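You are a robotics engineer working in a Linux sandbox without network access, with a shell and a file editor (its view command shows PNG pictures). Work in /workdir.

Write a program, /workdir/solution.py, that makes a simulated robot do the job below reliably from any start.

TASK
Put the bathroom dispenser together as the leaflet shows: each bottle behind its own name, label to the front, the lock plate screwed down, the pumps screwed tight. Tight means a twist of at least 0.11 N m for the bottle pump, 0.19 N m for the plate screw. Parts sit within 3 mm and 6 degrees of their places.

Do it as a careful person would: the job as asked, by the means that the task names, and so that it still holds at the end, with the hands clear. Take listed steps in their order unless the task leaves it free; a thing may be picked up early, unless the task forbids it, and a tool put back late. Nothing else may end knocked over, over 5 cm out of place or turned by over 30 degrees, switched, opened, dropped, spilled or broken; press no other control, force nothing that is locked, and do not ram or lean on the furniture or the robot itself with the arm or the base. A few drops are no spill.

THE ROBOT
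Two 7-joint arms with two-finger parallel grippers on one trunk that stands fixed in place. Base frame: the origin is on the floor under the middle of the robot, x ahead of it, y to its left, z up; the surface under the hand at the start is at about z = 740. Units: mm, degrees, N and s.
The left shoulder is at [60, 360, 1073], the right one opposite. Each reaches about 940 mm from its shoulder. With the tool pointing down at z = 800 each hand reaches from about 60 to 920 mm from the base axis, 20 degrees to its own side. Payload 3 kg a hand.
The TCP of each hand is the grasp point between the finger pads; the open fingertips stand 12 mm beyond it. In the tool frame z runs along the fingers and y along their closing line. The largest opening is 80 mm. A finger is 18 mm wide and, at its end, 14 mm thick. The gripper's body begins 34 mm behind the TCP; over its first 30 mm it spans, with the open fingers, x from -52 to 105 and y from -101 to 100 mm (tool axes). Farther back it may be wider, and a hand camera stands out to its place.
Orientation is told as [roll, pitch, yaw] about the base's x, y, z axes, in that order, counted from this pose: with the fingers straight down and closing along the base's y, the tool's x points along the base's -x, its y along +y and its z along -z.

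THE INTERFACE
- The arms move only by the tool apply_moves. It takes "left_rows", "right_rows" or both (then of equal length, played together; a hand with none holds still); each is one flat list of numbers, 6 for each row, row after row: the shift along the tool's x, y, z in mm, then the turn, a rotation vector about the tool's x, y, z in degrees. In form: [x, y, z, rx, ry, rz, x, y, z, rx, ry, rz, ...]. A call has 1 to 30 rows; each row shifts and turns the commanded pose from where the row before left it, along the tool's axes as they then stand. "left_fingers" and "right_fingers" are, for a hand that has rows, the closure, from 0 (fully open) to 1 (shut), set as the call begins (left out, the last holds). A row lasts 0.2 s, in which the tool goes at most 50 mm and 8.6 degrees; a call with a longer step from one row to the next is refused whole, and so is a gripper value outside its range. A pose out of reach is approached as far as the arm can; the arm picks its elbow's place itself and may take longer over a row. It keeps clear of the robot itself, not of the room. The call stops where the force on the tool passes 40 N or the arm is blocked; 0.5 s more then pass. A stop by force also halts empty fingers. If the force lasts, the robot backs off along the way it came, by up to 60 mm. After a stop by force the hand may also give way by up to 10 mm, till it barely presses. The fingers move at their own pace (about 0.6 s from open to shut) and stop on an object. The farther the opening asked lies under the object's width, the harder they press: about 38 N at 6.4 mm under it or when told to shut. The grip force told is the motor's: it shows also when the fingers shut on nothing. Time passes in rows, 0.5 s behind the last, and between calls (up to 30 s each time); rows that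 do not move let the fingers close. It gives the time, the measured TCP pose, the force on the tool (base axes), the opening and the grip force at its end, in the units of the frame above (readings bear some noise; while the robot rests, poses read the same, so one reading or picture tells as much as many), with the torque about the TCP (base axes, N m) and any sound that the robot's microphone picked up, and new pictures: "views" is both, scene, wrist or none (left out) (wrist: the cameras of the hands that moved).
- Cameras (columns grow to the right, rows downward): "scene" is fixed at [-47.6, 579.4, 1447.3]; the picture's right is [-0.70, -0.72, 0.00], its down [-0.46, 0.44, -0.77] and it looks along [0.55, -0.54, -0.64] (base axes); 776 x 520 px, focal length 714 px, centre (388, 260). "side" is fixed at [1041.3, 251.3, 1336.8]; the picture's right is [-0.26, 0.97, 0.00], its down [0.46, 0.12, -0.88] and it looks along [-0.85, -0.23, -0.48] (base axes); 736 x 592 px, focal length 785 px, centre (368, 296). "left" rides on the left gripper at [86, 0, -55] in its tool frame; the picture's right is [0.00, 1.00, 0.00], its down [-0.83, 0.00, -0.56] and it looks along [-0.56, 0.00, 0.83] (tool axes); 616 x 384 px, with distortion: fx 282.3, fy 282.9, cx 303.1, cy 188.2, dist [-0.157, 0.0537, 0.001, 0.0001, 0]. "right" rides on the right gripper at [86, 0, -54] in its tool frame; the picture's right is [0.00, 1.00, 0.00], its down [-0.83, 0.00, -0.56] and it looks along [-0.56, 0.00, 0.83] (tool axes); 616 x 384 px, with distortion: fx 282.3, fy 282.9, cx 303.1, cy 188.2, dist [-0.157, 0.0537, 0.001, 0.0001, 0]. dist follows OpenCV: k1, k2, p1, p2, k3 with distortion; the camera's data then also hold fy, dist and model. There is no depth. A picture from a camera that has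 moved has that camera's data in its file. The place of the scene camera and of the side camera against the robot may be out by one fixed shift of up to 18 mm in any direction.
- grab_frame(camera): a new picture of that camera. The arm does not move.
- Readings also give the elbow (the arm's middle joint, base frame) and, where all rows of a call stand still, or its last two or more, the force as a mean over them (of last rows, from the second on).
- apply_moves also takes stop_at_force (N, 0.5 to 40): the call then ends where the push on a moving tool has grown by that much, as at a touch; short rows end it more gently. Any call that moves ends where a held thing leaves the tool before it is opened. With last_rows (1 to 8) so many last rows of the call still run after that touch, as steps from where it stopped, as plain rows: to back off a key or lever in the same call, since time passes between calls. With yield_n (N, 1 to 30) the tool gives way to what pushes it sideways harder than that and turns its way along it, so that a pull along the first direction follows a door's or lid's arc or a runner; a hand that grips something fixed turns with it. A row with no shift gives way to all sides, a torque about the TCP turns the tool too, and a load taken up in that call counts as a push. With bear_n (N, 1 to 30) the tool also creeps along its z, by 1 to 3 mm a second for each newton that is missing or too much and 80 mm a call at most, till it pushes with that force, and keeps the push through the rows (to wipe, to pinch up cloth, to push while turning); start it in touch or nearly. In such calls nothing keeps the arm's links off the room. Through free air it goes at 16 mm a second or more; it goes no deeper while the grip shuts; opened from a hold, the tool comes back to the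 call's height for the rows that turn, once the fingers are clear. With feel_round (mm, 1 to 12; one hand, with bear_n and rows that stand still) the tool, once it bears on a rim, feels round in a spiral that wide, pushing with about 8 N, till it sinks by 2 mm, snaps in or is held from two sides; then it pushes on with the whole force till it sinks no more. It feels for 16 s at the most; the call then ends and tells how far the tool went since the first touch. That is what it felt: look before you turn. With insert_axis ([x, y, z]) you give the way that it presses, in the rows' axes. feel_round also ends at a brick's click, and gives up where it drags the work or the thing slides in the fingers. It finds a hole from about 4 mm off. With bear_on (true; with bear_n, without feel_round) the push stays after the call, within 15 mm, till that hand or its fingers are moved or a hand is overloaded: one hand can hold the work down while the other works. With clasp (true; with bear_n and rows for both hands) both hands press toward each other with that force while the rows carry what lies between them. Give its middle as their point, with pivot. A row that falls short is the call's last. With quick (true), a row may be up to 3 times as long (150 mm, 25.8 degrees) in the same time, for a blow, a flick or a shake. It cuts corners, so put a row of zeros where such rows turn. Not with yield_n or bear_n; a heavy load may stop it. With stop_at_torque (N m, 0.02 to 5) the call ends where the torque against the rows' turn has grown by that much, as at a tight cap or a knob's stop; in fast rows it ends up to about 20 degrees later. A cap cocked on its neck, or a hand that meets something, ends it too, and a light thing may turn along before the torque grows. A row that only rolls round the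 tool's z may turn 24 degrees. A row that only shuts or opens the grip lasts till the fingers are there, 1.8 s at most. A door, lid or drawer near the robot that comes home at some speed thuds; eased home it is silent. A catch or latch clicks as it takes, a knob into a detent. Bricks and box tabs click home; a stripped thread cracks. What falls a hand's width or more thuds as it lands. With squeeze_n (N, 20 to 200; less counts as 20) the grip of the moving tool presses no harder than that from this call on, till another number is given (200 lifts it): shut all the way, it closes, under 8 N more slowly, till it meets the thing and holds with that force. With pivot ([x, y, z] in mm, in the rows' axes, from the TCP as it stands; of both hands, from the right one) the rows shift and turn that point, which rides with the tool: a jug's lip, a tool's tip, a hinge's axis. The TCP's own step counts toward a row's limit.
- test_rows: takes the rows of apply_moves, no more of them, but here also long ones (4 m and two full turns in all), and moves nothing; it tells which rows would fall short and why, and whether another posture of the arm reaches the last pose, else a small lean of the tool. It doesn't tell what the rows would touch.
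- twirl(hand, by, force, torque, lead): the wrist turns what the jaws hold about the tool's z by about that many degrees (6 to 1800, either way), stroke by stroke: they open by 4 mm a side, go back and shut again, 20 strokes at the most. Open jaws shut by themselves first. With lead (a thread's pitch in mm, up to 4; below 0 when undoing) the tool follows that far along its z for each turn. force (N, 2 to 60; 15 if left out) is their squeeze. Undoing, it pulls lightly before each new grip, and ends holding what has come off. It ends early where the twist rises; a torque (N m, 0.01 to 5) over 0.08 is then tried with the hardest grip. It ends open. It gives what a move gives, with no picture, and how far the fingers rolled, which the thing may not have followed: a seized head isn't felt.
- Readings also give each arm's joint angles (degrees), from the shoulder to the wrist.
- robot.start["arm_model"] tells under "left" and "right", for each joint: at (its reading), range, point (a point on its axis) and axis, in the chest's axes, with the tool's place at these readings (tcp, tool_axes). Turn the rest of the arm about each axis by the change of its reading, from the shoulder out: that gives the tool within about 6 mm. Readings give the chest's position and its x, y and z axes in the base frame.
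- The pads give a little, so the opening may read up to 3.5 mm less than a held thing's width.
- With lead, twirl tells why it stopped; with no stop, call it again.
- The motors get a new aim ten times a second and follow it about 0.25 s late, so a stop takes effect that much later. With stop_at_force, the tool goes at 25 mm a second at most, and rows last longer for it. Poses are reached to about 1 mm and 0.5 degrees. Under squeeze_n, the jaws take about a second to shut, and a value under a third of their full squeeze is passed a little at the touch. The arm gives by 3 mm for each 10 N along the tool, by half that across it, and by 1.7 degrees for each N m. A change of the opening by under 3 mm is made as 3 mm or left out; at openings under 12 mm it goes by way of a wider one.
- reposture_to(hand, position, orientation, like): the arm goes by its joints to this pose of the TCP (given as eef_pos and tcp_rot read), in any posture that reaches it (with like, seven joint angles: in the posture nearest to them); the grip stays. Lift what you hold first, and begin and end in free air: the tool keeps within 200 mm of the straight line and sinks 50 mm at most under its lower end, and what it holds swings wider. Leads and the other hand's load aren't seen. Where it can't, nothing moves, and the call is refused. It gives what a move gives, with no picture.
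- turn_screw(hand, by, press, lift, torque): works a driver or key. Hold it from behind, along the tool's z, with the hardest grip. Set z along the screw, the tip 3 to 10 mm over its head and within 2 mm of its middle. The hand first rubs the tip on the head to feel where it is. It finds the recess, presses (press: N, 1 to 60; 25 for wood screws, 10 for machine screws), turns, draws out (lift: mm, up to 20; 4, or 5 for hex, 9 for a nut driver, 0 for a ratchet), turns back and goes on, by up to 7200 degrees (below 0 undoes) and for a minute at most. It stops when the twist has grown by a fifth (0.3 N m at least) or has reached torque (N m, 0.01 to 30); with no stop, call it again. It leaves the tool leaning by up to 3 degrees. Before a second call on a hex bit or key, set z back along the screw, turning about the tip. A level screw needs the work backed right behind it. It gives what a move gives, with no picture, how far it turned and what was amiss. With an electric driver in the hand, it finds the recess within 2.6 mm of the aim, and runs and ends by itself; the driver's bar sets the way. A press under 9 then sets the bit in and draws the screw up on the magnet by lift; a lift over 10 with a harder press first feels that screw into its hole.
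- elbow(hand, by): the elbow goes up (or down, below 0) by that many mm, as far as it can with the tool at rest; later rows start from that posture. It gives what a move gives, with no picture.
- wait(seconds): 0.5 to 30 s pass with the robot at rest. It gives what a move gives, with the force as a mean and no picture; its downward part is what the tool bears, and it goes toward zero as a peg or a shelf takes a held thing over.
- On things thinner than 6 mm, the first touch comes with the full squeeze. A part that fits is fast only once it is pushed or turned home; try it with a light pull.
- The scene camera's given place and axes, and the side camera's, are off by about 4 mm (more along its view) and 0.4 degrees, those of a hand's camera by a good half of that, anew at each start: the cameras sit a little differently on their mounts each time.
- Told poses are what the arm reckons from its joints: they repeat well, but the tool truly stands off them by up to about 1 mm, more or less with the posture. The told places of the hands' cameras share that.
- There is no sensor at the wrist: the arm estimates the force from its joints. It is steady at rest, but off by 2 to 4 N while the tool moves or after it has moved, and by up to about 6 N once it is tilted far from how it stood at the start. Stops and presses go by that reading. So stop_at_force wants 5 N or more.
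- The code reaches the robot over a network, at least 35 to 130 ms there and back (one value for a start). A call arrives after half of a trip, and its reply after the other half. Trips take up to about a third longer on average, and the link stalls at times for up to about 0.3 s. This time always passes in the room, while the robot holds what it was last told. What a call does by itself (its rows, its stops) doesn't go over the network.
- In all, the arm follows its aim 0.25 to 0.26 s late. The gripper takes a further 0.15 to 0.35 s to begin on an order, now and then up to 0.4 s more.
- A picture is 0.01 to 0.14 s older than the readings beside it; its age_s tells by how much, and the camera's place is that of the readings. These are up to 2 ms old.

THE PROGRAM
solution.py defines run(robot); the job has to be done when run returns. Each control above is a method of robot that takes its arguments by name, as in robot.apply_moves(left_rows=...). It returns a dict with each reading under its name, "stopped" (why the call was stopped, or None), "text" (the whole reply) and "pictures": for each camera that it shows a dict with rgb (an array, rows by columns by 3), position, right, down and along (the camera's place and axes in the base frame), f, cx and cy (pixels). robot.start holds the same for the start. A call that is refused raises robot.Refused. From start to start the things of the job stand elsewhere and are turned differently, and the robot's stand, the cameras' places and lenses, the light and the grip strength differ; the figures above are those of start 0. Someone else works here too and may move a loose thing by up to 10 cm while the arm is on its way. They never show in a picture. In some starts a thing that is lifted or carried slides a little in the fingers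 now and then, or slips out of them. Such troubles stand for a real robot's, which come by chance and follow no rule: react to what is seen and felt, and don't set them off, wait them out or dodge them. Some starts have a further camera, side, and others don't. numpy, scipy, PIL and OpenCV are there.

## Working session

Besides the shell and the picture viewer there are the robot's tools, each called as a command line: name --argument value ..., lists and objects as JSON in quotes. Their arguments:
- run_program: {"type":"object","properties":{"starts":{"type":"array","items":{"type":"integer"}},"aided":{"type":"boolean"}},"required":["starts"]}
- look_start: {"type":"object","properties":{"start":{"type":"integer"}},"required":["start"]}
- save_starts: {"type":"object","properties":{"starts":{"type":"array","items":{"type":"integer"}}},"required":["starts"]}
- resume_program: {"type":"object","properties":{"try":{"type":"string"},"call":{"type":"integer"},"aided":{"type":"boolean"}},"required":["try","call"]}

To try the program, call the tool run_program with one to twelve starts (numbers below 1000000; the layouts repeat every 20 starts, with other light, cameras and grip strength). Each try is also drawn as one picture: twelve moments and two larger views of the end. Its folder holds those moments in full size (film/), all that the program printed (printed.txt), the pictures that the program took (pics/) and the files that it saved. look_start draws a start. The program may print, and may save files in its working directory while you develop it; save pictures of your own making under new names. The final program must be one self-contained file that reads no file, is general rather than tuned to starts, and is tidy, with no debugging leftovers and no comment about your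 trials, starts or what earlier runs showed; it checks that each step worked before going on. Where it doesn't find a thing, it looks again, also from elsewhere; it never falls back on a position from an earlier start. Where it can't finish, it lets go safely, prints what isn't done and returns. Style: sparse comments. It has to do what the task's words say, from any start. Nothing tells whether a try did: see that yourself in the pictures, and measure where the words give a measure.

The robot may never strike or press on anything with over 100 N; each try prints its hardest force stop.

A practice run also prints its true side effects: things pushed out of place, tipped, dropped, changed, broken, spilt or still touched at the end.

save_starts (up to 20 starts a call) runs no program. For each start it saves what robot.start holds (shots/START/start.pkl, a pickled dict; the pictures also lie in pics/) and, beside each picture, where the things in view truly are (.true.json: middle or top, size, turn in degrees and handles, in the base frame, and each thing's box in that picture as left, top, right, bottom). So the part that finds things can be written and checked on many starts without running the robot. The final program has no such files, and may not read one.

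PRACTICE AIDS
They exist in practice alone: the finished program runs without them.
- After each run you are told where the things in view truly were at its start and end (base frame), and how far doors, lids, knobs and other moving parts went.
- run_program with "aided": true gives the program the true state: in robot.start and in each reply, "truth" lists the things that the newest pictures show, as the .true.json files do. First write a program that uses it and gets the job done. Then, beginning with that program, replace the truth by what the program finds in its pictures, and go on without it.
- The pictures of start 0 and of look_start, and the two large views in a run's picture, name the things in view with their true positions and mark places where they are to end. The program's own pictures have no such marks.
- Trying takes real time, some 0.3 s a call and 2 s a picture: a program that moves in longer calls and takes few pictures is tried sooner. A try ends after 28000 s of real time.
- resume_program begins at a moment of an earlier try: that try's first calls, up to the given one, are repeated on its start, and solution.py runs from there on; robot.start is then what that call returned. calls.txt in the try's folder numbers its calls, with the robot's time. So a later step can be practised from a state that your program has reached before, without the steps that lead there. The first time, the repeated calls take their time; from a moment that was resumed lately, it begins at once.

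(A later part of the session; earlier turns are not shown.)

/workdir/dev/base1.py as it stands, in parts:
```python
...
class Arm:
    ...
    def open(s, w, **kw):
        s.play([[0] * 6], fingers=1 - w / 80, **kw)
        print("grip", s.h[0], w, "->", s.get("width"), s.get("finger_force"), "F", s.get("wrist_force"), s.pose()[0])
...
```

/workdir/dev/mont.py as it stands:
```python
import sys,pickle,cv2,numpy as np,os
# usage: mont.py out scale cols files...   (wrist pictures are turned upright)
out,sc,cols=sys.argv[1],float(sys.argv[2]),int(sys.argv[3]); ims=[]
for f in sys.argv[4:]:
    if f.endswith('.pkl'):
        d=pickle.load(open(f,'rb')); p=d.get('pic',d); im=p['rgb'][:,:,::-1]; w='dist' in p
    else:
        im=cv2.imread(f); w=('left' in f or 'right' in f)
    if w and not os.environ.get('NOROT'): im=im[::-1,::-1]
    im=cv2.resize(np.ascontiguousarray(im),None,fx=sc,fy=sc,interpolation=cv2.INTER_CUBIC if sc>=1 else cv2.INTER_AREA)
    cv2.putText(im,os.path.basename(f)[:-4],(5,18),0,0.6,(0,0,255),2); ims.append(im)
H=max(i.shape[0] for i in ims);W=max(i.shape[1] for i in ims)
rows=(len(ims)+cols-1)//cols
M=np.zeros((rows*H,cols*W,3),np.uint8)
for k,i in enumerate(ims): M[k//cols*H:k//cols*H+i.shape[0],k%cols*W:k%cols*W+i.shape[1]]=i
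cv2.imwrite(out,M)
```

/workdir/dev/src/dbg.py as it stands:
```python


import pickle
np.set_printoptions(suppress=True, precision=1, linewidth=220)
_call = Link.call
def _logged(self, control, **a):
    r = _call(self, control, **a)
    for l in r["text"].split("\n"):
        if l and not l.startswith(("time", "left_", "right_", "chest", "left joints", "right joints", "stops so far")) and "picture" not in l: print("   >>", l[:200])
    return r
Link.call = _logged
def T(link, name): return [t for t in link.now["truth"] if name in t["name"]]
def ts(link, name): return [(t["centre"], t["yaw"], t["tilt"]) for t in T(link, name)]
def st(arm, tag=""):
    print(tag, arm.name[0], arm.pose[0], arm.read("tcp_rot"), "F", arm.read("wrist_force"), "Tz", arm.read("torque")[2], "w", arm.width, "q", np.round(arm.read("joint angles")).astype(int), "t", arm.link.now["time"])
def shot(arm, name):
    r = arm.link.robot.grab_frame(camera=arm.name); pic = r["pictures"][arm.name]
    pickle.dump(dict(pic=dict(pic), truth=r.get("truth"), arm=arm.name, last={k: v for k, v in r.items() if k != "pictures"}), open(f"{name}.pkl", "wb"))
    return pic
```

run_program --starts '[20,22,24,29,30,37]' --aided true

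```text
start 20: the program ran to its end; ended at 39 s after 28 calls; force stops 0; side effects: none; picture: runs/017_start20/film.png
truly, at the start (base frame, mm): shampoo dispenser bottle middle [353.0, 350.0, 817.0], turned -90.0 degrees; shower gel dispenser bottle middle [498.0, 340.0, 817.0], turned -90.0 degrees; lotion dispenser bottle middle [431.0, 248.0, 817.0], turned 115.0 degrees; lock plate middle [408.0, 50.0, 764.0], turned -90.0 degrees; bottle pump middle [351.0, -155.0, 823.0], turned -90.0 degrees; bottle pump middle [391.0, -190.0, 764.0], turned 63.0 degrees; bottle pump middle [501.0, -144.0, 765.0], turned -65.0 degrees; plate screw middle [328.0, 195.0, 762.0], turned -90.0 degrees; plate screw middle [328.0, 135.0, 762.0], turned -90.0 degrees; dispenser leaflet middle [690.0, 59.0, 873.0], turned -90.0 degrees; dispenser holder middle [513.0, 50.0, 811.0], turned -90.0 degrees; dispenser job board middle [428.0, 50.0, 800.0], turned -90.0 degrees
truly, at the end (base frame, mm): shampoo dispenser bottle middle [353.0, 350.0, 817.0], turned -90.0 degrees; shower gel dispenser bottle middle [498.0, 340.0, 817.0], turned -90.0 degrees; lotion dispenser bottle middle [431.0, 248.0, 817.0], turned 115.0 degrees; lock plate middle [408.0, 50.0, 764.0], turned -90.0 degrees; bottle pump middle [351.0, -155.0, 823.0], turned -90.0 degrees; bottle pump middle [391.0, -190.0, 764.0], turned 63.0 degrees; bottle pump middle [501.0, -144.0, 765.0], turned -65.0 degrees; plate screw middle [328.0, 195.0, 762.0], turned -90.0 degrees; plate screw middle [328.0, 135.0, 762.0], turned -90.0 degrees; dispenser job board middle [428.0, 50.0, 800.0], turned -90.0 degrees; dispenser holder middle [513.0, 50.0, 811.0], turned -90.0 degrees; cross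 screwdriver middle [328.0, -10.0, 765.0], turned -90.0 degrees; dispenser leaflet middle [690.0, 59.0, 873.0], turned -90.0 degrees
r0 r [ 512.1  -80.  1136.5] [0.0, 21.6, 0.2] F [1.8, 1.0, 0.3] Tz -0.21 w 80.1 q [19  8  9 97  9 94 28] t 2.9
r1 r [421.9  50.3 932.4] [0.1, 0.1, -0.3] F [0.7, 0.6, 0.1] Tz 0.02 w 80.1 q [ 32  11  17 127  -4  42  52] t 4.9
r2 r [443.7  48.  932.6] [0.1, 0.0, 170.2] F [1.5, -0.2, -0.6] Tz -0.06 w 80.1 q [  12   16   36  124  -13   44 -114] t 9.9
r3 r [ 445.6 -194.9  989.5] [0.1, 0.0, 170.1] F [2.0, 1.4, -0.5] Tz -0.15 w 80.1 q [  -1  -17   24  149    9   47 -154] t 11.9
r4 r [ 418.3 -218.   989.5] [0.0, -0.1, 89.9] F [2.2, 0.3, -0.2] Tz -0.04 w 80.1 q [-11 -26  33 154  18  49 -82] t 14.7
r5 r [ 440.  -190.3  989.8] [-0.1, 15.1, 0.0] F [2.6, -0.5, -1.2] Tz 0.11 w 80.1 q [-30 -13  51 138  17  66  10] t 17.7
l0 l [ 512.5  119.6 1135.6] [0.0, 21.9, 0.0] F [2.6, 1.2, 0.2] Tz 0.12 w 80.1 q [ 10   5  15 101   8  94  24] t 21.9
l1 l [422.   50.8 932.5] [0.0, 0.1, -0.1] F [1.8, 1.3, 1.6] Tz -0.05 w 80.1 q [ 18   0  23 141   0  39  40] t 23.9
l7 l [359.  139.9 896.5] [0.2, 15.1, 0.2] F [0.6, 0.7, 0.8] Tz 0.22 w 80.1 q [ 15  -5  19 152  14  46  23] t 25.2
l2 l [443.8  52.1 932.3] [0.1, -0.1, -170.1] F [1.0, 1.0, 1.6] Tz -0.02 w 80.1 q [  20    3   19  138   -1   39 -131] t 30.2
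l5 l [ 481.5  320.2 1014.6] [0.0, -7.9, -169.8] F [0.7, 3.0, -0.1] Tz -0.05 w 80.1 q [   5  -13   -1  141    2   60 -166] t 32.6
l4 l [ 413.6  362.5 1013.7] [-0.1, -7.8, -75.1] F [1.4, 1.0, 0.6] Tz -0.11 w 80.1 q [-10 -32   7 159  14  52 -88] t 35.8
l3 l [ 381.6  282.9 1013.8] [-0.1, -7.9, 30.3] F [0.6, 1.7, 0.1] Tz 0.22 w 80.1 q [-23 -50  42 164  32  55  21] t 39.2

start 22: the program ran to its end; ended at 44 s after 28 calls; force stops 0; side effects: none; picture: runs/017_start22/film.png
truly, at the start (base frame, mm): shampoo dispenser bottle middle [303.0, 200.0, 817.0], turned -90.0 degrees; shower gel dispenser bottle middle [434.0, 210.0, 817.0], turned 135.0 degrees; lotion dispenser bottle middle [355.0, 97.0, 817.0], turned -70.0 degrees; lock plate middle [358.0, -100.0, 764.0], turned -90.0 degrees; bottle pump middle [301.0, -305.0, 823.0], turned -90.0 degrees; bottle pump middle [341.0, -395.0, 823.0], turned -90.0 degrees; bottle pump middle [431.0, -325.0, 823.0], turned -90.0 degrees; plate screw middle [278.0, 45.0, 762.0], turned -90.0 degrees; plate screw middle [278.0, -15.0, 762.0], turned -90.0 degrees; dispenser holder middle [463.0, -100.0, 811.0], turned -90.0 degrees; dispenser leaflet middle [635.0, -100.0, 873.0], turned -90.0 degrees; dispenser job board middle [378.0, -100.0, 800.0], turned -90.0 degrees; cross screwdriver middle [278.0, -160.0, 765.0], turned -90.0 degrees
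truly, at the end (base frame, mm): shampoo dispenser bottle middle [303.0, 200.0, 817.0], turned -90.0 degrees; shower gel dispenser bottle middle [434.0, 210.0, 817.0], turned 135.0 degrees; lotion dispenser bottle middle [355.0, 97.0, 817.0], turned -70.0 degrees; lock plate middle [358.0, -100.0, 764.0], turned -90.0 degrees; bottle pump middle [301.0, -305.0, 823.0], turned -90.0 degrees; bottle pump middle [341.0, -395.0, 823.0], turned -90.0 degrees; bottle pump middle [431.0, -325.0, 823.0], turned -90.0 degrees; plate screw middle [278.0, 45.0, 762.0], turned -90.0 degrees; plate screw middle [278.0, -15.0, 762.0], turned -90.0 degrees; dispenser job board middle [378.0, -100.0, 800.0], turned -90.0 degrees; dispenser holder middle [463.0, -100.0, 811.0], turned -90.0 degrees; cross screwdriver middle [278.0, -160.0, 765.0], turned -90.0 degrees; dispenser leaflet middle [635.0, -100.0, 873.0], turned -90.0 degrees
r0 r [ 512.5  -79.9 1136.1] [0.0, 22.1, 0.1] F [-3.4, -1.9, 0.9] Tz -0.4 w 79.9 q [12  8 16 97  8 95 28] t 4.6
r1 r [372.5 -99.8 932.6] [-0.2, 0.0, 0.0] F [-0.5, 0.1, 1.7] Tz -0.13 w 79.9 q [ 17 -11  24 154   7  37  34] t 6.8
r2 r [ 393.2 -102.5  932.7] [-0.2, 0.0, 170.1] F [-1.3, -1.3, -0.5] Tz -0.13 w 79.9 q [  33   -8    5  151    1   37 -134] t 12.0
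r3 r [ 395.8 -344.4  990.3] [-0.1, 0.0, 170.0] F [-0.4, -0.8, -1.6] Tz -0.1 w 79.9 q [  16  -33  -15  162  -10   50 -160] t 14.5
r4 r [ 368.3 -368.3  990.2] [-0.1, 0.0, 90.1] F [-1.9, -1.4, -1.5] Tz -0.18 w 79.9 q [ -2 -38   0 167   0  51 -92] t 17.5
r5 r [ 390.4 -339.7  991. ] [0.0, 15.1, 0.1] F [-0.7, -2.4, -1.6] Tz -0.31 w 79.9 q [-18 -25  21 153  10  66  -5] t 20.6
l0 l [ 512.4  119.4 1136.2] [0.1, 21.8, 0.0] F [-0.2, 0.6, -0.4] Tz 0.1 w 79.9 q [ 28   4  -4 101   9  94  23] t 24.8
l1 l [ 372.  -100.4  932.3] [0.1, 0.3, 0.1] F [0.1, 0.3, 0.4] Tz 0.05 w 79.9 q [ 45  12  11 125  -3  43  58] t 27.4
l7 l [309.8 -10.1 896.4] [0.1, 15.0, 0.2] F [-1.4, -0.1, -0.2] Tz -0.02 w 79.9 q [ 40   4  13 141  15  45  41] t 29.0
l2 l [393.2 -97.2 932.6] [0.1, 0.1, -170.0] F [0.4, 0.2, 0.2] Tz 0.12 w 79.9 q [  34   14   21  123   -7   44 -111] t 34.3
l5 l [ 431.9  169.5 1013.9] [0.3, -8.2, -170.1] F [-1.4, 0.5, 0.5] Tz 0.02 w 79.9 q [  18  -15    8  142    8   59 -150] t 36.8
l4 l [ 364.3  212.9 1014. ] [0.1, -7.9, -75.0] F [0.4, 0.2, 0.3] Tz 0.12 w 79.9 q [  7 -38  18 163  22  51 -67] t 40.2
l3 l [ 331.3  133.  1013.7] [-0.1, -7.9, 30.1] F [0.4, 0.3, 1.2] Tz 0.09 w 79.9 q [-10 -51  54 157  37  60  42] t 43.8

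start 24: the program ran to its end; ended at 42 s after 28 calls; force stops 0; side effects: none; picture: runs/017_start24/film.png
truly, at the start (base frame, mm): shampoo dispenser bottle middle [303.0, 300.0, 817.0], turned -90.0 degrees; shower gel dispenser bottle middle [455.0, 308.0, 817.0], turned -112.0 degrees; lotion dispenser bottle middle [356.0, 224.0, 817.0], turned 163.0 degrees; lock plate middle [358.0, 0.0, 764.0], turned -90.0 degrees; bottle pump middle [301.0, -205.0, 823.0], turned -90.0 degrees; bottle pump middle [346.0, -266.0, 764.0], turned -79.0 degrees; bottle pump middle [431.0, -225.0, 823.0], turned -90.0 degrees; plate screw middle [263.0, 207.0, 753.0], turned 87.0 degrees; plate screw middle [278.0, 85.0, 762.0], turned -90.0 degrees; dispenser leaflet middle [640.0, -24.0, 873.0], turned -91.0 degrees; dispenser holder middle [463.0, 0.0, 811.0], turned -90.0 degrees; dispenser job board middle [378.0, 0.0, 800.0], turned -90.0 degrees
truly, at the end (base frame, mm): shampoo dispenser bottle middle [303.0, 300.0, 817.0], turned -90.0 degrees; shower gel dispenser bottle middle [455.0, 308.0, 817.0], turned -112.0 degrees; lotion dispenser bottle middle [356.0, 224.0, 817.0], turned 163.0 degrees; lock plate middle [358.0, 0.0, 764.0], turned -90.0 degrees; bottle pump middle [301.0, -205.0, 823.0], turned -90.0 degrees; bottle pump middle [346.0, -266.0, 764.0], turned -79.0 degrees; bottle pump middle [431.0, -225.0, 823.0], turned -90.0 degrees; plate screw middle [263.0, 207.0, 753.0], turned 87.0 degrees; plate screw middle [278.0, 85.0, 762.0], turned -90.0 degrees; dispenser job board middle [378.0, 0.0, 800.0], turned -90.0 degrees; dispenser holder middle [463.0, 0.0, 811.0], turned -90.0 degrees; cross screwdriver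 middle [278.0, -60.0, 765.0], turned -90.0 degrees; dispenser leaflet middle [640.0, -24.0, 873.0], turned -91.0 degrees
r0 r [ 512.8  -79.7 1136.5] [0.0, 21.7, 0.3] F [1.2, 0.2, 0.4] Tz -0.06 w 79.9 q [18  8 11 97  9 94 28] t 3.3
r1 r [372.6   0.8 932.3] [0.0, 0.1, 0.1] F [-0.1, -0.3, 0.7] Tz -0.01 w 79.9 q [ 28   1  21 141   0  39  49] t 5.4
r2 r [393.1  -2.4 932.8] [0.0, 0.1, 169.7] F [0.3, 0.1, 1.1] Tz -0.05 w 79.9 q [  24    2   23  139   -2   39 -121] t 10.6
r3 r [ 394.7 -244.8  989.1] [-0.1, 0.1, 169.6] F [0.1, 2.2, 0.6] Tz 0.02 w 79.9 q [  14  -28    5  160    3   48 -153] t 12.8
r4 r [ 367.4 -268.6  989.8] [-0.1, -0.1, 89.9] F [1.7, 1.3, 0.2] Tz -0.11 w 79.9 q [  0 -37  18 165  14  51 -84] t 15.8
r5 r [ 389.7 -239.6  990.3] [0.0, 15.0, -0.4] F [0.5, -1.6, 0.8] Tz -0.01 w 79.9 q [-21 -25  39 149  20  67   2] t 18.9
l0 l [ 512.5  119.7 1135.7] [-0.1, 22.2, 0.0] F [0.4, 2.4, 0.0] Tz 0.09 w 79.9 q [ 12   5  13 101   8  95  24] t 23.3
l1 l [372.6   0.6 932.2] [0.0, 0.2, 0.0] F [0.9, 1.0, 0.9] Tz 0.14 w 79.9 q [ 24   0  26 141   0  39  49] t 25.6
l7 l [309.8  89.8 896.4] [0.0, 14.9, 0.1] F [-0.2, 1.2, 0.8] Tz -0.05 w 79.9 q [ 23  -7  22 154  18  45  30] t 27.2
l2 l [393.5   2.3 932.7] [-0.2, 0.2, -170.1] F [-1.4, 2.5, -0.7] Tz -0.27 w 79.9 q [  27    2   20  139   -2   39 -122] t 32.4
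l5 l [ 431.3  270.  1013.6] [0.2, -7.8, -169.9] F [1.3, -0.1, 0.1] Tz -0.08 w 79.9 q [  13  -21   -1  148    3   60 -159] t 34.7
l4 l [ 364.7  312.4 1014.2] [-0.2, -7.8, -75.1] F [-0.6, 1.6, -0.3] Tz -0.19 w 79.9 q [ -4 -43  10 166  17  56 -81] t 38.1
l3 l [ 330.8  233.4 1014.5] [-0.1, -8.2, 30.0] F [-0.9, 2.2, 0.9] Tz -0.14 w 79.9 q [-15 -62  46 167  39  64  26] t 41.7

start 29: the program ran to its end; ended at 41 s after 28 calls; force stops 0; side effects: none; picture: runs/017_start29/film.png
truly, at the start (base frame, mm): shampoo dispenser bottle middle [449.0, 175.0, 817.0], turned 83.0 degrees; shower gel dispenser bottle middle [598.0, 190.0, 817.0], turned -90.0 degrees; lotion dispenser bottle middle [518.0, 105.0, 817.0], turned -90.0 degrees; lock plate middle [508.0, -100.0, 764.0], turned -90.0 degrees; bottle pump middle [451.0, -305.0, 823.0], turned -90.0 degrees; bottle pump middle [491.0, -395.0, 823.0], turned -90.0 degrees; bottle pump middle [581.0, -325.0, 823.0], turned -90.0 degrees; plate screw middle [447.0, 88.0, 754.0], turned -56.0 degrees; plate screw middle [428.0, -15.0, 762.0], turned -90.0 degrees; cross screwdriver middle [428.0, -160.0, 765.0], turned -90.0 degrees; dispenser holder middle [613.0, -100.0, 811.0], turned -90.0 degrees; dispenser job board middle [528.0, -100.0, 800.0], turned -90.0 degrees; dispenser leaflet middle [785.0, -100.0, 873.0], turned -90.0 degrees
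truly, at the end (base frame, mm): shampoo dispenser bottle middle [449.0, 175.0, 817.0], turned 83.0 degrees; shower gel dispenser bottle middle [598.0, 190.0, 817.0], turned -90.0 degrees; lotion dispenser bottle middle [518.0, 105.0, 817.0], turned -90.0 degrees; lock plate middle [508.0, -100.0, 764.0], turned -90.0 degrees; bottle pump middle [451.0, -305.0, 823.0], turned -90.0 degrees; bottle pump middle [491.0, -395.0, 823.0], turned -90.0 degrees; bottle pump middle [581.0, -325.0, 823.0], turned -90.0 degrees; plate screw middle [447.0, 88.0, 754.0], turned -56.0 degrees; plate screw middle [428.0, -15.0, 762.0], turned -90.0 degrees; dispenser job board middle [528.0, -100.0, 800.0], turned -90.0 degrees; dispenser holder middle [613.0, -100.0, 811.0], turned -90.0 degrees; cross screwdriver middle [428.0, -160.0, 765.0], turned -90.0 degrees; dispenser leaflet middle [785.0, -100.0, 873.0], turned -90.0 degrees
r0 r [ 512.3  -80.4 1135.9] [0.0, 21.8, 0.0] F [0.9, 1.1, 0.2] Tz 0.14 w 80.1 q [12  8 16 97  8 94 28] t 3.8
r1 r [ 522.1 -100.1  932.2] [0.2, 0.1, -0.2] F [-0.4, 1.9, 1.0] Tz 0.01 w 80.1 q [ 14   9  15 130  -3  41  32] t 5.7
r2 r [ 543.  -102.4  932.6] [0.2, 0.1, 170.1] F [-0.2, 1.9, 0.2] Tz 0.0 w 80.1 q [  -2   12   31  127  -10   43 -135] t 10.8
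r3 r [ 546.  -344.9  989.8] [0.2, 0.1, 170.0] F [0.3, -0.1, 0.6] Tz 0.04 w 80.1 q [ -17   -4   19  137    2   48 -169] t 13.0
r4 r [ 518.3 -368.6  989.3] [0.0, -0.1, 90.0] F [1.5, -0.1, -1.4] Tz 0.03 w 80.1 q [-21  -9  20 142   4  47 -94] t 15.9
r5 r [ 539.8 -340.   991. ] [0.0, 15.0, 0.1] F [1.0, 0.2, -0.4] Tz 0.09 w 80.1 q [-21   3  24 126   0  67   3] t 19.1
l0 l [ 513.1  119.6 1135.7] [0.0, 22.0, 0.2] F [0.3, 1.0, -0.4] Tz -0.06 w 80.1 q [ 16   5   9 101   8  94  24] t 23.3
l1 l [522.5 -99.7 932.1] [0.1, 0.1, 0.1] F [0.2, 0.5, 0.3] Tz 0.0 w 80.1 q [ 33  27  14 103  -8  51  50] t 25.6
l7 l [460.   -9.2 896.1] [0.1, 14.8, 0.1] F [-0.8, -0.1, 0.5] Tz 0.0 w 80.1 q [ 24  20  17 119   5  53  37] t 27.1
l2 l [543.4 -97.2 932.4] [0.1, 0.0, -170.3] F [-1.8, 1.0, 0.6] Tz -0.09 w 80.1 q [  10   35   39   98  -26   56 -112] t 32.1
l5 l [ 580.8  169.4 1014.2] [0.0, -8.0, -170.2] F [-0.1, 0.5, 0.4] Tz -0.01 w 80.1 q [ -22   11   43  115   -4   64 -148] t 34.4
l4 l [ 514.1  212.3 1014.1] [0.0, -7.7, -75.0] F [0.8, 0.6, 1.4] Tz 0.04 w 80.1 q [-23 -12  38 139  19  48 -72] t 37.7
l3 l [ 481.3  132.7 1014. ] [0.2, -7.8, 30.3] F [0.0, -1.0, 1.2] Tz -0.03 w 80.1 q [-40 -25  68 139  22  49  44] t 41.2

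start 30: the program ran to its end; ended at 43 s after 28 calls; force stops 0; side effects: none; picture: runs/017_start30/film.png
truly, at the start (base frame, mm): shampoo dispenser bottle middle [366.0, 266.0, 817.0], turned -163.0 degrees; shower gel dispenser bottle middle [498.0, 240.0, 817.0], turned -90.0 degrees; lotion dispenser bottle middle [400.0, 158.0, 817.0], turned -26.0 degrees; lock plate middle [408.0, -50.0, 764.0], turned -90.0 degrees; bottle pump middle [351.0, -255.0, 823.0], turned -90.0 degrees; bottle pump middle [395.0, -316.0, 764.0], turned -94.0 degrees; bottle pump middle [481.0, -275.0, 823.0], turned -90.0 degrees; plate screw middle [338.0, 137.0, 753.0], turned 128.0 degrees; plate screw middle [354.0, 50.0, 753.0], turned 142.0 degrees; dispenser leaflet middle [685.0, -50.0, 873.0], turned -90.0 degrees; dispenser holder middle [513.0, -50.0, 811.0], turned -90.0 degrees; dispenser job board middle [428.0, -50.0, 800.0], turned -90.0 degrees; cross screwdriver middle [328.0, -110.0, 765.0], turned -90.0 degrees
truly, at the end (base frame, mm): shampoo dispenser bottle middle [366.0, 266.0, 817.0], turned -163.0 degrees; shower gel dispenser bottle middle [498.0, 240.0, 817.0], turned -90.0 degrees; lotion dispenser bottle middle [400.0, 158.0, 817.0], turned -26.0 degrees; lock plate middle [408.0, -50.0, 764.0], turned -90.0 degrees; bottle pump middle [351.0, -255.0, 823.0], turned -90.0 degrees; bottle pump middle [395.0, -316.0, 764.0], turned -94.0 degrees; bottle pump middle [481.0, -275.0, 823.0], turned -90.0 degrees; plate screw middle [338.0, 137.0, 753.0], turned 128.0 degrees; plate screw middle [354.0, 50.0, 753.0], turned 142.0 degrees; dispenser job board middle [428.0, -50.0, 800.0], turned -90.0 degrees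; dispenser holder middle [513.0, -50.0, 811.0], turned -90.0 degrees; cross screwdriver middle [328.0, -110.0, 765.0], turned -90.0 degrees; dispenser leaflet middle [685.0, -50.0, 873.0], turned -90.0 degrees
r0 r [ 512.4  -79.4 1136.4] [-0.2, 21.8, 0.2] F [1.2, -0.2, 1.2] Tz -0.12 w 79.9 q [16  8 13 97  8 95 28] t 3.7
r1 r [421.7 -49.9 933.2] [0.2, 0.0, 0.1] F [1.2, 1.8, 0.6] Tz 0.01 w 79.9 q [ 21   0  19 141   0  38  40] t 5.8
r2 r [443.4 -51.6 932.8] [0.1, 0.0, 169.9] F [-1.8, 0.6, -0.4] Tz -0.05 w 79.9 q [  17    3   21  138   -2   39 -130] t 11.1
r3 r [ 444.9 -294.5  989. ] [0.0, 0.0, 169.9] F [0.3, 1.2, 0.4] Tz -0.1 w 79.9 q [   6  -21    3  154    2   47 -161] t 13.3
r4 r [ 417.5 -317.5  989.5] [-0.1, -0.3, 89.7] F [-0.2, 1.9, 0.9] Tz 0.07 w 79.9 q [ -7 -28  15 159  10  48 -90] t 16.4
r5 r [ 439.4 -289.6  990. ] [-0.1, 15.1, -0.1] F [-0.3, 0.7, 1.3] Tz -0.05 w 79.9 q [-23 -15  32 143  11  65   1] t 19.6
l0 l [ 513.1  120.1 1135.2] [0.3, 22.1, 0.3] F [1.8, 1.7, 0.9] Tz -0.1 w 79.9 q [ 15   5  10 101   8  95  24] t 24.2
l1 l [423.  -50.2 932.6] [0.1, 0.2, -0.2] F [0.5, 0.3, -0.8] Tz -0.06 w 79.9 q [ 29  12  20 127  -6  43  52] t 26.6
l7 l [360.   39.9 896. ] [-0.1, 14.9, -0.1] F [1.1, 0.6, -1.0] Tz 0.07 w 79.9 q [ 23   4  21 141  12  46  34] t 28.2
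l2 l [443.  -46.4 932.1] [-0.1, 0.0, -170.0] F [-1.4, 3.2, -0.5] Tz 0.01 w 79.9 q [  15   15   32  124  -11   44 -115] t 33.4
l5 l [ 480.3  219.7 1014. ] [0.0, -8.0, -170.0] F [-0.7, -1.5, -0.4] Tz -0.16 w 79.9 q [  -2  -10   19  137    8   60 -158] t 35.8
l4 l [ 413.2  262.3 1014. ] [0.2, -8.0, -74.8] F [0.3, 1.0, -1.1] Tz -0.03 w 79.9 q [-10 -32  23 158  25  52 -80] t 39.2
l3 l [ 380.5  182.8 1013.5] [0.0, -8.0, 30.2] F [-1.0, 1.3, 0.2] Tz 0.04 w 79.9 q [-25 -52  57 156  41  60  29] t 42.9

start 37: the program ran to its end; ended at 43 s after 28 calls; force stops 0; side effects: none; picture: runs/017_start37/film.png
truly, at the start (base frame, mm): shampoo dispenser bottle middle [503.0, 300.0, 817.0], turned -90.0 degrees; shower gel dispenser bottle middle [661.0, 290.0, 817.0], turned 111.0 degrees; lotion dispenser bottle middle [568.0, 205.0, 817.0], turned -90.0 degrees; lock plate middle [558.0, 0.0, 764.0], turned -90.0 degrees; bottle pump middle [501.0, -205.0, 823.0], turned -90.0 degrees; bottle pump middle [541.0, -295.0, 823.0], turned -90.0 degrees; bottle pump middle [631.0, -225.0, 823.0], turned -90.0 degrees; plate screw middle [491.0, 178.0, 754.0], turned -86.0 degrees; plate screw middle [478.0, 85.0, 762.0], turned -90.0 degrees; cross screwdriver middle [478.0, -60.0, 765.0], turned -90.0 degrees; dispenser holder middle [663.0, 0.0, 811.0], turned -90.0 degrees; dispenser job board middle [578.0, 0.0, 800.0], turned -90.0 degrees; dispenser leaflet middle [838.0, -4.0, 873.0], turned -91.0 degrees
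truly, at the end (base frame, mm): shampoo dispenser bottle middle [503.0, 300.0, 817.0], turned -90.0 degrees; shower gel dispenser bottle middle [661.0, 290.0, 817.0], turned 111.0 degrees; lotion dispenser bottle middle [568.0, 205.0, 817.0], turned -90.0 degrees; lock plate middle [558.0, 0.0, 764.0], turned -90.0 degrees; bottle pump middle [501.0, -205.0, 823.0], turned -90.0 degrees; bottle pump middle [541.0, -295.0, 823.0], turned -90.0 degrees; bottle pump middle [631.0, -225.0, 823.0], turned -90.0 degrees; plate screw middle [491.0, 178.0, 754.0], turned -86.0 degrees; plate screw middle [478.0, 85.0, 762.0], turned -90.0 degrees; dispenser job board middle [578.0, 0.0, 800.0], turned -90.0 degrees; dispenser holder middle [663.0, 0.0, 811.0], turned -90.0 degrees; cross screwdriver middle [478.0, -60.0, 765.0], turned -90.0 degrees; dispenser leaflet middle [838.0, -4.0, 873.0], turned -91.0 degrees
r0 r [ 512.3  -79.1 1136.4] [-0.1, 22.0, -0.1] F [1.3, 0.6, -0.8] Tz 0.04 w 80.0 q [15  8 14 97  9 95 28] t 3.9
r1 r [572.7   0.3 932.2] [0.0, 0.0, -0.2] F [0.3, -0.6, 0.7] Tz 0.05 w 80.0 q [ 23  23  13 109  -7  48  40] t 6.2
r2 r [593.3  -2.1 932.5] [0.0, -0.1, 170.4] F [0.1, -0.5, -1.0] Tz 0.12 w 80.0 q [  -1   31   40  104  -24   53 -121] t 11.4
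r3 r [ 595.5 -244.6  989.4] [0.0, 0.1, 169.9] F [0.7, -0.6, 0.4] Tz 0.08 w 80.0 q [ -28    7   41  124   -6   50 -153] t 13.8
r4 r [ 568.  -268.2  989.9] [-0.2, 0.0, 89.9] F [0.8, 0.0, -0.4] Tz 0.02 w 80.0 q [-26   1  36 131   0  48 -79] t 16.8
r5 r [ 590.5 -240.1  990. ] [0.1, 15.3, 0.0] F [0.3, -0.7, 1.3] Tz -0.01 w 80.0 q [-19  15  33 112  -4  70  16] t 20.0
l0 l [ 513.1  119.7 1135.9] [0.0, 22.2, 0.2] F [-1.8, -0.3, 2.3] Tz -0.02 w 80.0 q [ 16   5   9 101   8  95  24] t 24.6
l1 l [573.5   0.1 932. ] [-0.1, -0.1, -0.2] F [-0.8, 1.1, 0.8] Tz 0.09 w 80.0 q [ 25  23  11 109  -6  48  38] t 26.8
l7 l [509.5  89.9 896.5] [-0.1, 15.1, 0.1] F [0.5, 0.3, 2.8] Tz -0.03 w 80.0 q [ 17  17  12 122   5  54  26] t 28.6
l2 l [594.    2.5 932.2] [0.2, 0.0, -170.1] F [2.2, 2.2, 0.9] Tz -0.12 w 80.0 q [   3   30   34  105  -20   52 -124] t 33.8
l5 l [ 630.9  269.6 1014.8] [-0.2, -8.0, -170.1] F [1.0, 0.0, 1.6] Tz 0.04 w 80.0 q [ -22   15   33  109   -6   66 -157] t 36.3
l4 l [ 563.6  312.  1013.9] [0.1, -8.0, -75.0] F [0.3, 1.0, -0.4] Tz -0.02 w 80.0 q [-23  -5  26 133  13  49 -80] t 39.7
l3 l [ 530.7  233.3 1014.7] [-0.2, -8.1, 30.1] F [1.0, 0.7, 0.7] Tz -0.04 w 80.0 q [-26 -12  42 139   3  44  44] t 43.3
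```

```bash
ls /workdir/runs
```

```text
002_start0
003_start0
004_start6
005_start6
006_start6
007_start6
008_start6
009_start6
010_start6
011_start6
012_start6
013_start6
014_start6
015_start6
016_start6
017_start20
017_start22
017_start24
017_start29
017_start30
017_start37
```

```bash
cd /workdir; cat >> dev/src/dbg.py <<'EOF'
import builtins
def print(*a, **k):
    with open("log.txt", "a") as f: builtins.print(*a, **k, file=f)
EOF
cat dev/src/{a_head,b_arm,dbg}.py dev/e12.py > solution.py; python3 dev/mont.py viz/m1.png 1.0 3 runs/017_start30/{r0,r1,r2,r3,r4,r5,l7,l5,l4,l3,l0,l2}.pkl
```

```text
(no output)
```

run_program --starts '[27,28,31,32,33,35,38,39,21,34]' --aided true

```text
start 27: the program ran to its end; ended at 42 s after 28 calls; force stops 0; side effects: none; picture: runs/018_start27/film.png
truly, at the start (base frame, mm): shampoo dispenser bottle middle [353.0, 200.0, 817.0], turned -90.0 degrees; shower gel dispenser bottle middle [498.0, 190.0, 817.0], turned -90.0 degrees; lotion dispenser bottle middle [418.0, 105.0, 817.0], turned -90.0 degrees; lock plate middle [408.0, -100.0, 764.0], turned -90.0 degrees; bottle pump middle [351.0, -305.0, 823.0], turned -90.0 degrees; bottle pump middle [404.0, -345.0, 764.0], turned 59.0 degrees; bottle pump middle [481.0, -325.0, 823.0], turned -90.0 degrees; plate screw middle [328.0, 45.0, 762.0], turned -90.0 degrees; plate screw middle [328.0, -15.0, 762.0], turned -90.0 degrees; dispenser holder middle [513.0, -100.0, 811.0], turned -90.0 degrees; dispenser leaflet middle [684.0, -82.0, 873.0], turned -91.0 degrees; dispenser job board middle [428.0, -100.0, 800.0], turned -90.0 degrees; cross screwdriver middle [328.0, -160.0, 765.0], turned -90.0 degrees
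truly, at the end (base frame, mm): shampoo dispenser bottle middle [353.0, 200.0, 817.0], turned -90.0 degrees; shower gel dispenser bottle middle [498.0, 190.0, 817.0], turned -90.0 degrees; lotion dispenser bottle middle [418.0, 105.0, 817.0], turned -90.0 degrees; lock plate middle [408.0, -100.0, 764.0], turned -90.0 degrees; bottle pump middle [351.0, -305.0, 823.0], turned -90.0 degrees; bottle pump middle [404.0, -345.0, 764.0], turned 59.0 degrees; bottle pump middle [481.0, -325.0, 823.0], turned -90.0 degrees; plate screw middle [328.0, 45.0, 762.0], turned -90.0 degrees; plate screw middle [328.0, -15.0, 762.0], turned -90.0 degrees; dispenser job board middle [428.0, -100.0, 800.0], turned -90.0 degrees; dispenser holder middle [513.0, -100.0, 811.0], turned -90.0 degrees; cross screwdriver middle [328.0, -160.0, 765.0], turned -90.0 degrees; dispenser leaflet middle [684.0, -82.0, 873.0], turned -91.0 degrees

start 28: the program ran to its end; ended at 43 s after 28 calls; force stops 0; side effects: none; picture: runs/018_start28/film.png
truly, at the start (base frame, mm): shampoo dispenser bottle middle [403.0, 250.0, 817.0], turned -90.0 degrees; shower gel dispenser bottle middle [548.0, 240.0, 817.0], turned -90.0 degrees; lotion dispenser bottle middle [468.0, 155.0, 817.0], turned -90.0 degrees; lock plate middle [458.0, -50.0, 764.0], turned -90.0 degrees; bottle pump middle [401.0, -255.0, 823.0], turned -90.0 degrees; bottle pump middle [458.0, -322.0, 764.0], turned -166.0 degrees; bottle pump middle [531.0, -275.0, 823.0], turned -90.0 degrees; plate screw middle [378.0, 95.0, 762.0], turned -90.0 degrees; plate screw middle [378.0, 35.0, 762.0], turned -90.0 degrees; dispenser leaflet middle [735.0, -50.0, 873.0], turned -90.0 degrees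; cross screwdriver middle [378.0, -110.0, 765.0], turned -90.0 degrees; dispenser holder middle [563.0, -50.0, 811.0], turned -90.0 degrees; dispenser job board middle [478.0, -50.0, 800.0], turned -90.0 degrees
truly, at the end (base frame, mm): shampoo dispenser bottle middle [403.0, 250.0, 817.0], turned -90.0 degrees; shower gel dispenser bottle middle [548.0, 240.0, 817.0], turned -90.0 degrees; lotion dispenser bottle middle [468.0, 155.0, 817.0], turned -90.0 degrees; lock plate middle [458.0, -50.0, 764.0], turned -90.0 degrees; bottle pump middle [401.0, -255.0, 823.0], turned -90.0 degrees; bottle pump middle [458.0, -322.0, 764.0], turned -166.0 degrees; bottle pump middle [531.0, -275.0, 823.0], turned -90.0 degrees; plate screw middle [378.0, 95.0, 762.0], turned -90.0 degrees; plate screw middle [378.0, 35.0, 762.0], turned -90.0 degrees; dispenser job board middle [478.0, -50.0, 800.0], turned -90.0 degrees; dispenser holder middle [563.0, -50.0, 811.0], turned -90.0 degrees; cross screwdriver middle [378.0, -110.0, 765.0], turned -90.0 degrees; dispenser leaflet middle [735.0, -50.0, 873.0], turned -90.0 degrees

start 31: the program ran to its end; ended at 45 s after 28 calls; force stops 0; side effects: none; picture: runs/018_start31/film.png
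truly, at the start (base frame, mm): shampoo dispenser bottle middle [407.0, 184.0, 817.0], turned 38.0 degrees; shower gel dispenser bottle middle [568.0, 206.0, 817.0], turned -123.0 degrees; lotion dispenser bottle middle [468.0, 105.0, 817.0], turned -90.0 degrees; lock plate middle [458.0, -100.0, 764.0], turned -90.0 degrees; bottle pump middle [401.0, -305.0, 823.0], turned -90.0 degrees; bottle pump middle [463.0, -365.0, 764.0], turned 90.0 degrees; bottle pump middle [531.0, -325.0, 823.0], turned -90.0 degrees; plate screw middle [378.0, 45.0, 762.0], turned -90.0 degrees; plate screw middle [378.0, -15.0, 762.0], turned -90.0 degrees; dispenser leaflet middle [739.0, -108.0, 873.0], turned -90.0 degrees; dispenser holder middle [563.0, -100.0, 811.0], turned -90.0 degrees; cross screwdriver middle [378.0, -160.0, 765.0], turned -90.0 degrees; dispenser job board middle [478.0, -100.0, 800.0], turned -90.0 degrees
truly, at the end (base frame, mm): shampoo dispenser bottle middle [407.0, 184.0, 817.0], turned 38.0 degrees; shower gel dispenser bottle middle [568.0, 206.0, 817.0], turned -123.0 degrees; lotion dispenser bottle middle [468.0, 105.0, 817.0], turned -90.0 degrees; lock plate middle [458.0, -100.0, 764.0], turned -90.0 degrees; bottle pump middle [401.0, -305.0, 823.0], turned -90.0 degrees; bottle pump middle [463.0, -365.0, 764.0], turned 90.0 degrees; bottle pump middle [531.0, -325.0, 823.0], turned -90.0 degrees; plate screw middle [378.0, 45.0, 762.0], turned -90.0 degrees; plate screw middle [378.0, -15.0, 762.0], turned -90.0 degrees; dispenser job board middle [478.0, -100.0, 800.0], turned -90.0 degrees; dispenser holder middle [563.0, -100.0, 811.0], turned -90.0 degrees; cross screwdriver middle [378.0, -160.0, 765.0], turned -90.0 degrees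; dispenser leaflet middle [739.0, -108.0, 873.0], turned -90.0 degrees

start 32: the program ran to its end; ended at 42 s after 28 calls; force stops 0; side effects: none; picture: runs/018_start32/film.png
truly, at the start (base frame, mm): shampoo dispenser bottle middle [353.0, 200.0, 817.0], turned -90.0 degrees; shower gel dispenser bottle middle [498.0, 190.0, 817.0], turned -90.0 degrees; lotion dispenser bottle middle [427.0, 87.0, 817.0], turned -136.0 degrees; lock plate middle [408.0, -100.0, 764.0], turned -90.0 degrees; bottle pump middle [351.0, -305.0, 823.0], turned -90.0 degrees; bottle pump middle [392.0, -373.0, 764.0], turned -105.0 degrees; bottle pump middle [481.0, -325.0, 823.0], turned -90.0 degrees; dispenser leaflet middle [685.0, -112.0, 873.0], turned -90.0 degrees; dispenser holder middle [513.0, -100.0, 811.0], turned -90.0 degrees; dispenser job board middle [428.0, -100.0, 800.0], turned -90.0 degrees; cross screwdriver middle [328.0, -160.0, 765.0], turned -90.0 degrees
truly, at the end (base frame, mm): shampoo dispenser bottle middle [353.0, 200.0, 817.0], turned -90.0 degrees; shower gel dispenser bottle middle [498.0, 190.0, 817.0], turned -90.0 degrees; lotion dispenser bottle middle [427.0, 87.0, 817.0], turned -136.0 degrees; lock plate middle [408.0, -100.0, 764.0], turned -90.0 degrees; bottle pump middle [351.0, -305.0, 823.0], turned -90.0 degrees; bottle pump middle [392.0, -373.0, 764.0], turned -105.0 degrees; bottle pump middle [481.0, -325.0, 823.0], turned -90.0 degrees; dispenser job board middle [428.0, -100.0, 800.0], turned -90.0 degrees; dispenser holder middle [513.0, -100.0, 811.0], turned -90.0 degrees; cross screwdriver middle [328.0, -160.0, 765.0], turned -90.0 degrees; dispenser leaflet middle [685.0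, -112.0, 873.0], turned -90.0 degrees

start 33: the program ran to its end; ended at 42 s after 28 calls; force stops 0; side effects: none; picture: runs/018_start33/film.png
truly, at the start (base frame, mm): shampoo dispenser bottle middle [414.0, 183.0, 817.0], turned 51.0 degrees; shower gel dispenser bottle middle [548.0, 190.0, 817.0], turned -90.0 degrees; lotion dispenser bottle middle [482.0, 83.0, 817.0], turned 127.0 degrees; lock plate middle [458.0, -100.0, 764.0], turned -90.0 degrees; bottle pump middle [401.0, -305.0, 823.0], turned -90.0 degrees; bottle pump middle [465.0, -360.0, 764.0], turned -75.0 degrees; bottle pump middle [531.0, -325.0, 823.0], turned -90.0 degrees; plate screw middle [378.0, 45.0, 762.0], turned -90.0 degrees; plate screw middle [378.0, -15.0, 762.0], turned -90.0 degrees; cross screwdriver middle [378.0, -160.0, 765.0], turned -90.0 degrees; dispenser holder middle [563.0, -100.0, 811.0], turned -90.0 degrees; dispenser job board middle [478.0, -100.0, 800.0], turned -90.0 degrees; dispenser leaflet middle [736.0, -129.0, 873.0], turned -92.0 degrees
truly, at the end (base frame, mm): shampoo dispenser bottle middle [414.0, 183.0, 817.0], turned 51.0 degrees; shower gel dispenser bottle middle [548.0, 190.0, 817.0], turned -90.0 degrees; lotion dispenser bottle middle [482.0, 83.0, 817.0], turned 127.0 degrees; lock plate middle [458.0, -100.0, 764.0], turned -90.0 degrees; bottle pump middle [401.0, -305.0, 823.0], turned -90.0 degrees; bottle pump middle [465.0, -360.0, 764.0], turned -75.0 degrees; bottle pump middle [531.0, -325.0, 823.0], turned -90.0 degrees; plate screw middle [378.0, 45.0, 762.0], turned -90.0 degrees; plate screw middle [378.0, -15.0, 762.0], turned -90.0 degrees; dispenser job board middle [478.0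, -100.0, 800.0], turned -90.0 degrees; dispenser holder middle [563.0, -100.0, 811.0], turned -90.0 degrees; cross screwdriver middle [378.0, -160.0, 765.0], turned -90.0 degrees; dispenser leaflet middle [736.0, -129.0, 873.0], turned -92.0 degrees

start 35: the program ran to its end; ended at 41 s after 28 calls; force stops 0; side effects: none; picture: runs/018_start35/film.png
truly, at the start (base frame, mm): shampoo dispenser bottle middle [403.0, 300.0, 817.0], turned -90.0 degrees; shower gel dispenser bottle middle [539.0, 271.0, 817.0], turned 93.0 degrees; lotion dispenser bottle middle [468.0, 205.0, 817.0], turned -90.0 degrees; lock plate middle [458.0, 0.0, 764.0], turned -90.0 degrees; bottle pump middle [401.0, -205.0, 823.0], turned -90.0 degrees; bottle pump middle [441.0, -295.0, 823.0], turned -90.0 degrees; bottle pump middle [531.0, -225.0, 823.0], turned -90.0 degrees; plate screw middle [359.0, 184.0, 754.0], turned 144.0 degrees; plate screw middle [378.0, 85.0, 762.0], turned -90.0 degrees; dispenser leaflet middle [739.0, -82.0, 873.0], turned -90.0 degrees; dispenser holder middle [563.0, 0.0, 811.0], turned -90.0 degrees; dispenser job board middle [478.0, 0.0, 800.0], turned -90.0 degrees
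truly, at the end (base frame, mm): shampoo dispenser bottle middle [403.0, 300.0, 817.0], turned -90.0 degrees; shower gel dispenser bottle middle [539.0, 271.0, 817.0], turned 93.0 degrees; lotion dispenser bottle middle [468.0, 205.0, 817.0], turned -90.0 degrees; lock plate middle [458.0, 0.0, 764.0], turned -90.0 degrees; bottle pump middle [401.0, -205.0, 823.0], turned -90.0 degrees; bottle pump middle [441.0, -295.0, 823.0], turned -90.0 degrees; bottle pump middle [531.0, -225.0, 823.0], turned -90.0 degrees; plate screw middle [359.0, 184.0, 754.0], turned 144.0 degrees; plate screw middle [378.0, 85.0, 762.0], turned -90.0 degrees; dispenser job board middle [478.0, 0.0, 800.0], turned -90.0 degrees; dispenser holder middle [563.0, 0.0, 811.0], turned -90.0 degrees; cross screwdriver middle [378.0, -60.0, 765.0], turned -90.0 degrees

start 38: the program ran to its end; ended at 46 s after 28 calls; force stops 0; side effects: none; picture: runs/018_start38/film.png
truly, at the start (base frame, mm): shampoo dispenser bottle middle [453.0, 150.0, 817.0], turned -90.0 degrees; shower gel dispenser bottle middle [598.0, 140.0, 817.0], turned -90.0 degrees; lotion dispenser bottle middle [518.0, 55.0, 817.0], turned -90.0 degrees; lock plate middle [508.0, -150.0, 764.0], turned -90.0 degrees; bottle pump middle [451.0, -355.0, 823.0], turned -90.0 degrees; bottle pump middle [502.0, -394.0, 764.0], turned 108.0 degrees; bottle pump middle [581.0, -375.0, 823.0], turned -90.0 degrees; plate screw middle [428.0, -5.0, 762.0], turned -90.0 degrees; plate screw middle [428.0, -65.0, 762.0], turned -90.0 degrees; cross screwdriver middle [428.0, -210.0, 765.0], turned -90.0 degrees; dispenser holder middle [613.0, -150.0, 811.0], turned -90.0 degrees; dispenser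 job board middle [528.0, -150.0, 800.0], turned -90.0 degrees; dispenser leaflet middle [785.0, -150.0, 873.0], turned -90.0 degrees
truly, at the end (base frame, mm): shampoo dispenser bottle middle [453.0, 150.0, 817.0], turned -90.0 degrees; shower gel dispenser bottle middle [598.0, 140.0, 817.0], turned -90.0 degrees; lotion dispenser bottle middle [518.0, 55.0, 817.0], turned -90.0 degrees; lock plate middle [508.0, -150.0, 764.0], turned -90.0 degrees; bottle pump middle [451.0, -355.0, 823.0], turned -90.0 degrees; bottle pump middle [502.0, -394.0, 764.0], turned 108.0 degrees; bottle pump middle [581.0, -375.0, 823.0], turned -90.0 degrees; plate screw middle [428.0, -5.0, 762.0], turned -90.0 degrees; plate screw middle [428.0, -65.0, 762.0], turned -90.0 degrees; dispenser job board middle [528.0, -150.0, 800.0], turned -90.0 degrees; dispenser holder middle [613.0, -150.0, 811.0], turned -90.0 degrees; cross screwdriver middle [428.0, -210.0, 765.0], turned -90.0 degrees; dispenser leaflet middle [785.0, -150.0, 873.0], turned -90.0 degrees

start 39: the program ran to its end; ended at 42 s after 28 calls; force stops 0; side effects: none; picture: runs/018_start39/film.png
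truly, at the start (base frame, mm): shampoo dispenser bottle middle [453.0, 150.0, 817.0], turned -90.0 degrees; shower gel dispenser bottle middle [598.0, 140.0, 817.0], turned -90.0 degrees; lotion dispenser bottle middle [529.0, 67.0, 817.0], turned -135.0 degrees; lock plate middle [508.0, -150.0, 764.0], turned -90.0 degrees; bottle pump middle [451.0, -355.0, 823.0], turned -90.0 degrees; bottle pump middle [500.0, -403.0, 764.0], turned 84.0 degrees; bottle pump middle [581.0, -375.0, 823.0], turned -90.0 degrees; plate screw middle [428.0, -5.0, 762.0], turned -90.0 degrees; plate screw middle [428.0, -65.0, 762.0], turned -90.0 degrees; cross screwdriver middle [428.0, -210.0, 765.0], turned -90.0 degrees; dispenser job board middle [528.0, -150.0, 800.0], turned -90.0 degrees; dispenser holder middle [613.0, -150.0, 811.0], turned -90.0 degrees; dispenser leaflet middle [793.0, -160.0, 873.0], turned -90.0 degrees
truly, at the end (base frame, mm): shampoo dispenser bottle middle [453.0, 150.0, 817.0], turned -90.0 degrees; shower gel dispenser bottle middle [598.0, 140.0, 817.0], turned -90.0 degrees; lotion dispenser bottle middle [529.0, 67.0, 817.0], turned -135.0 degrees; lock plate middle [508.0, -150.0, 764.0], turned -90.0 degrees; bottle pump middle [451.0, -355.0, 823.0], turned -90.0 degrees; bottle pump middle [500.0, -403.0, 764.0], turned 84.0 degrees; bottle pump middle [581.0, -375.0, 823.0], turned -90.0 degrees; plate screw middle [428.0, -5.0, 762.0], turned -90.0 degrees; plate screw middle [428.0, -65.0, 762.0], turned -90.0 degrees; dispenser job board middle [528.0, -150.0, 800.0], turned -90.0 degrees; dispenser holder middle [613.0, -150.0, 811.0], turned -90.0 degrees; cross screwdriver middle [428.0, -210.0, 765.0], turned -90.0 degrees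; dispenser leaflet middle [793.0, -160.0, 873.0], turned -90.0 degrees

start 21: the program ran to its end; ended at 41 s after 28 calls; force stops 0; side effects: none; picture: runs/018_start21/film.png
truly, at the start (base frame, mm): shampoo dispenser bottle middle [353.0, 200.0, 817.0], turned -90.0 degrees; shower gel dispenser bottle middle [498.0, 190.0, 817.0], turned -90.0 degrees; lotion dispenser bottle middle [431.0, 123.0, 817.0], turned 102.0 degrees; lock plate middle [408.0, -100.0, 764.0], turned -90.0 degrees; bottle pump middle [351.0, -305.0, 823.0], turned -90.0 degrees; bottle pump middle [391.0, -395.0, 823.0], turned -90.0 degrees; bottle pump middle [481.0, -325.0, 823.0], turned -90.0 degrees; plate screw middle [328.0, 45.0, 762.0], turned -90.0 degrees; dispenser leaflet middle [685.0, -100.0, 873.0], turned -90.0 degrees; dispenser holder middle [513.0, -100.0, 811.0], turned -90.0 degrees; dispenser job board middle [428.0, -100.0, 800.0], turned -90.0 degrees
truly, at the end (base frame, mm): shampoo dispenser bottle middle [353.0, 200.0, 817.0], turned -90.0 degrees; shower gel dispenser bottle middle [498.0, 190.0, 817.0], turned -90.0 degrees; lotion dispenser bottle middle [431.0, 123.0, 817.0], turned 102.0 degrees; lock plate middle [408.0, -100.0, 764.0], turned -90.0 degrees; bottle pump middle [351.0, -305.0, 823.0], turned -90.0 degrees; bottle pump middle [391.0, -395.0, 823.0], turned -90.0 degrees; bottle pump middle [481.0, -325.0, 823.0], turned -90.0 degrees; plate screw middle [328.0, 45.0, 762.0], turned -90.0 degrees; plate screw middle [328.0, -15.0, 762.0], turned -90.0 degrees; dispenser job board middle [428.0, -100.0, 800.0], turned -90.0 degrees; dispenser holder middle [513.0, -100.0, 811.0], turned -90.0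 degrees; cross screwdriver middle [328.0, -160.0, 765.0], turned -90.0 degrees; dispenser leaflet middle [685.0, -100.0, 873.0], turned -90.0 degrees

start 34: the program ran to its end; ended at 43 s after 28 calls; force stops 0; side effects: none; picture: runs/018_start34/film.png
truly, at the start (base frame, mm): shampoo dispenser bottle middle [403.0, 150.0, 817.0], turned -90.0 degrees; shower gel dispenser bottle middle [548.0, 140.0, 817.0], turned -90.0 degrees; lotion dispenser bottle middle [458.0, 43.0, 817.0], turned 147.0 degrees; lock plate middle [458.0, -150.0, 764.0], turned -90.0 degrees; bottle pump middle [401.0, -355.0, 823.0], turned -90.0 degrees; bottle pump middle [441.0, -445.0, 823.0], turned -90.0 degrees; bottle pump middle [531.0, -375.0, 823.0], turned -90.0 degrees; plate screw middle [378.0, -5.0, 762.0], turned -90.0 degrees; plate screw middle [378.0, -65.0, 762.0], turned -90.0 degrees; cross screwdriver middle [378.0, -210.0, 765.0], turned -90.0 degrees; dispenser job board middle [478.0, -150.0, 800.0], turned -90.0 degrees; dispenser holder middle [563.0, -150.0, 811.0], turned -90.0 degrees; dispenser leaflet middle [737.0, -143.0, 873.0], turned -90.0 degrees
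truly, at the end (base frame, mm): shampoo dispenser bottle middle [403.0, 150.0, 817.0], turned -90.0 degrees; shower gel dispenser bottle middle [548.0, 140.0, 817.0], turned -90.0 degrees; lotion dispenser bottle middle [458.0, 43.0, 817.0], turned 147.0 degrees; lock plate middle [458.0, -150.0, 764.0], turned -90.0 degrees; bottle pump middle [401.0, -355.0, 823.0], turned -90.0 degrees; bottle pump middle [441.0, -445.0, 823.0], turned -90.0 degrees; bottle pump middle [531.0, -375.0, 823.0], turned -90.0 degrees; plate screw middle [378.0, -5.0, 762.0], turned -90.0 degrees; plate screw middle [378.0, -65.0, 762.0], turned -90.0 degrees; dispenser job board middle [478.0, -150.0, 800.0], turned -90.0 degrees; dispenser holder middle [563.0, -150.0, 811.0], turned -90.0 degrees; cross screwdriver middle [378.0, -210.0, 765.0], turned -90.0 degrees; dispenser leaflet middle [737.0, -143.0, 873.0], turned -90.0 degrees
```

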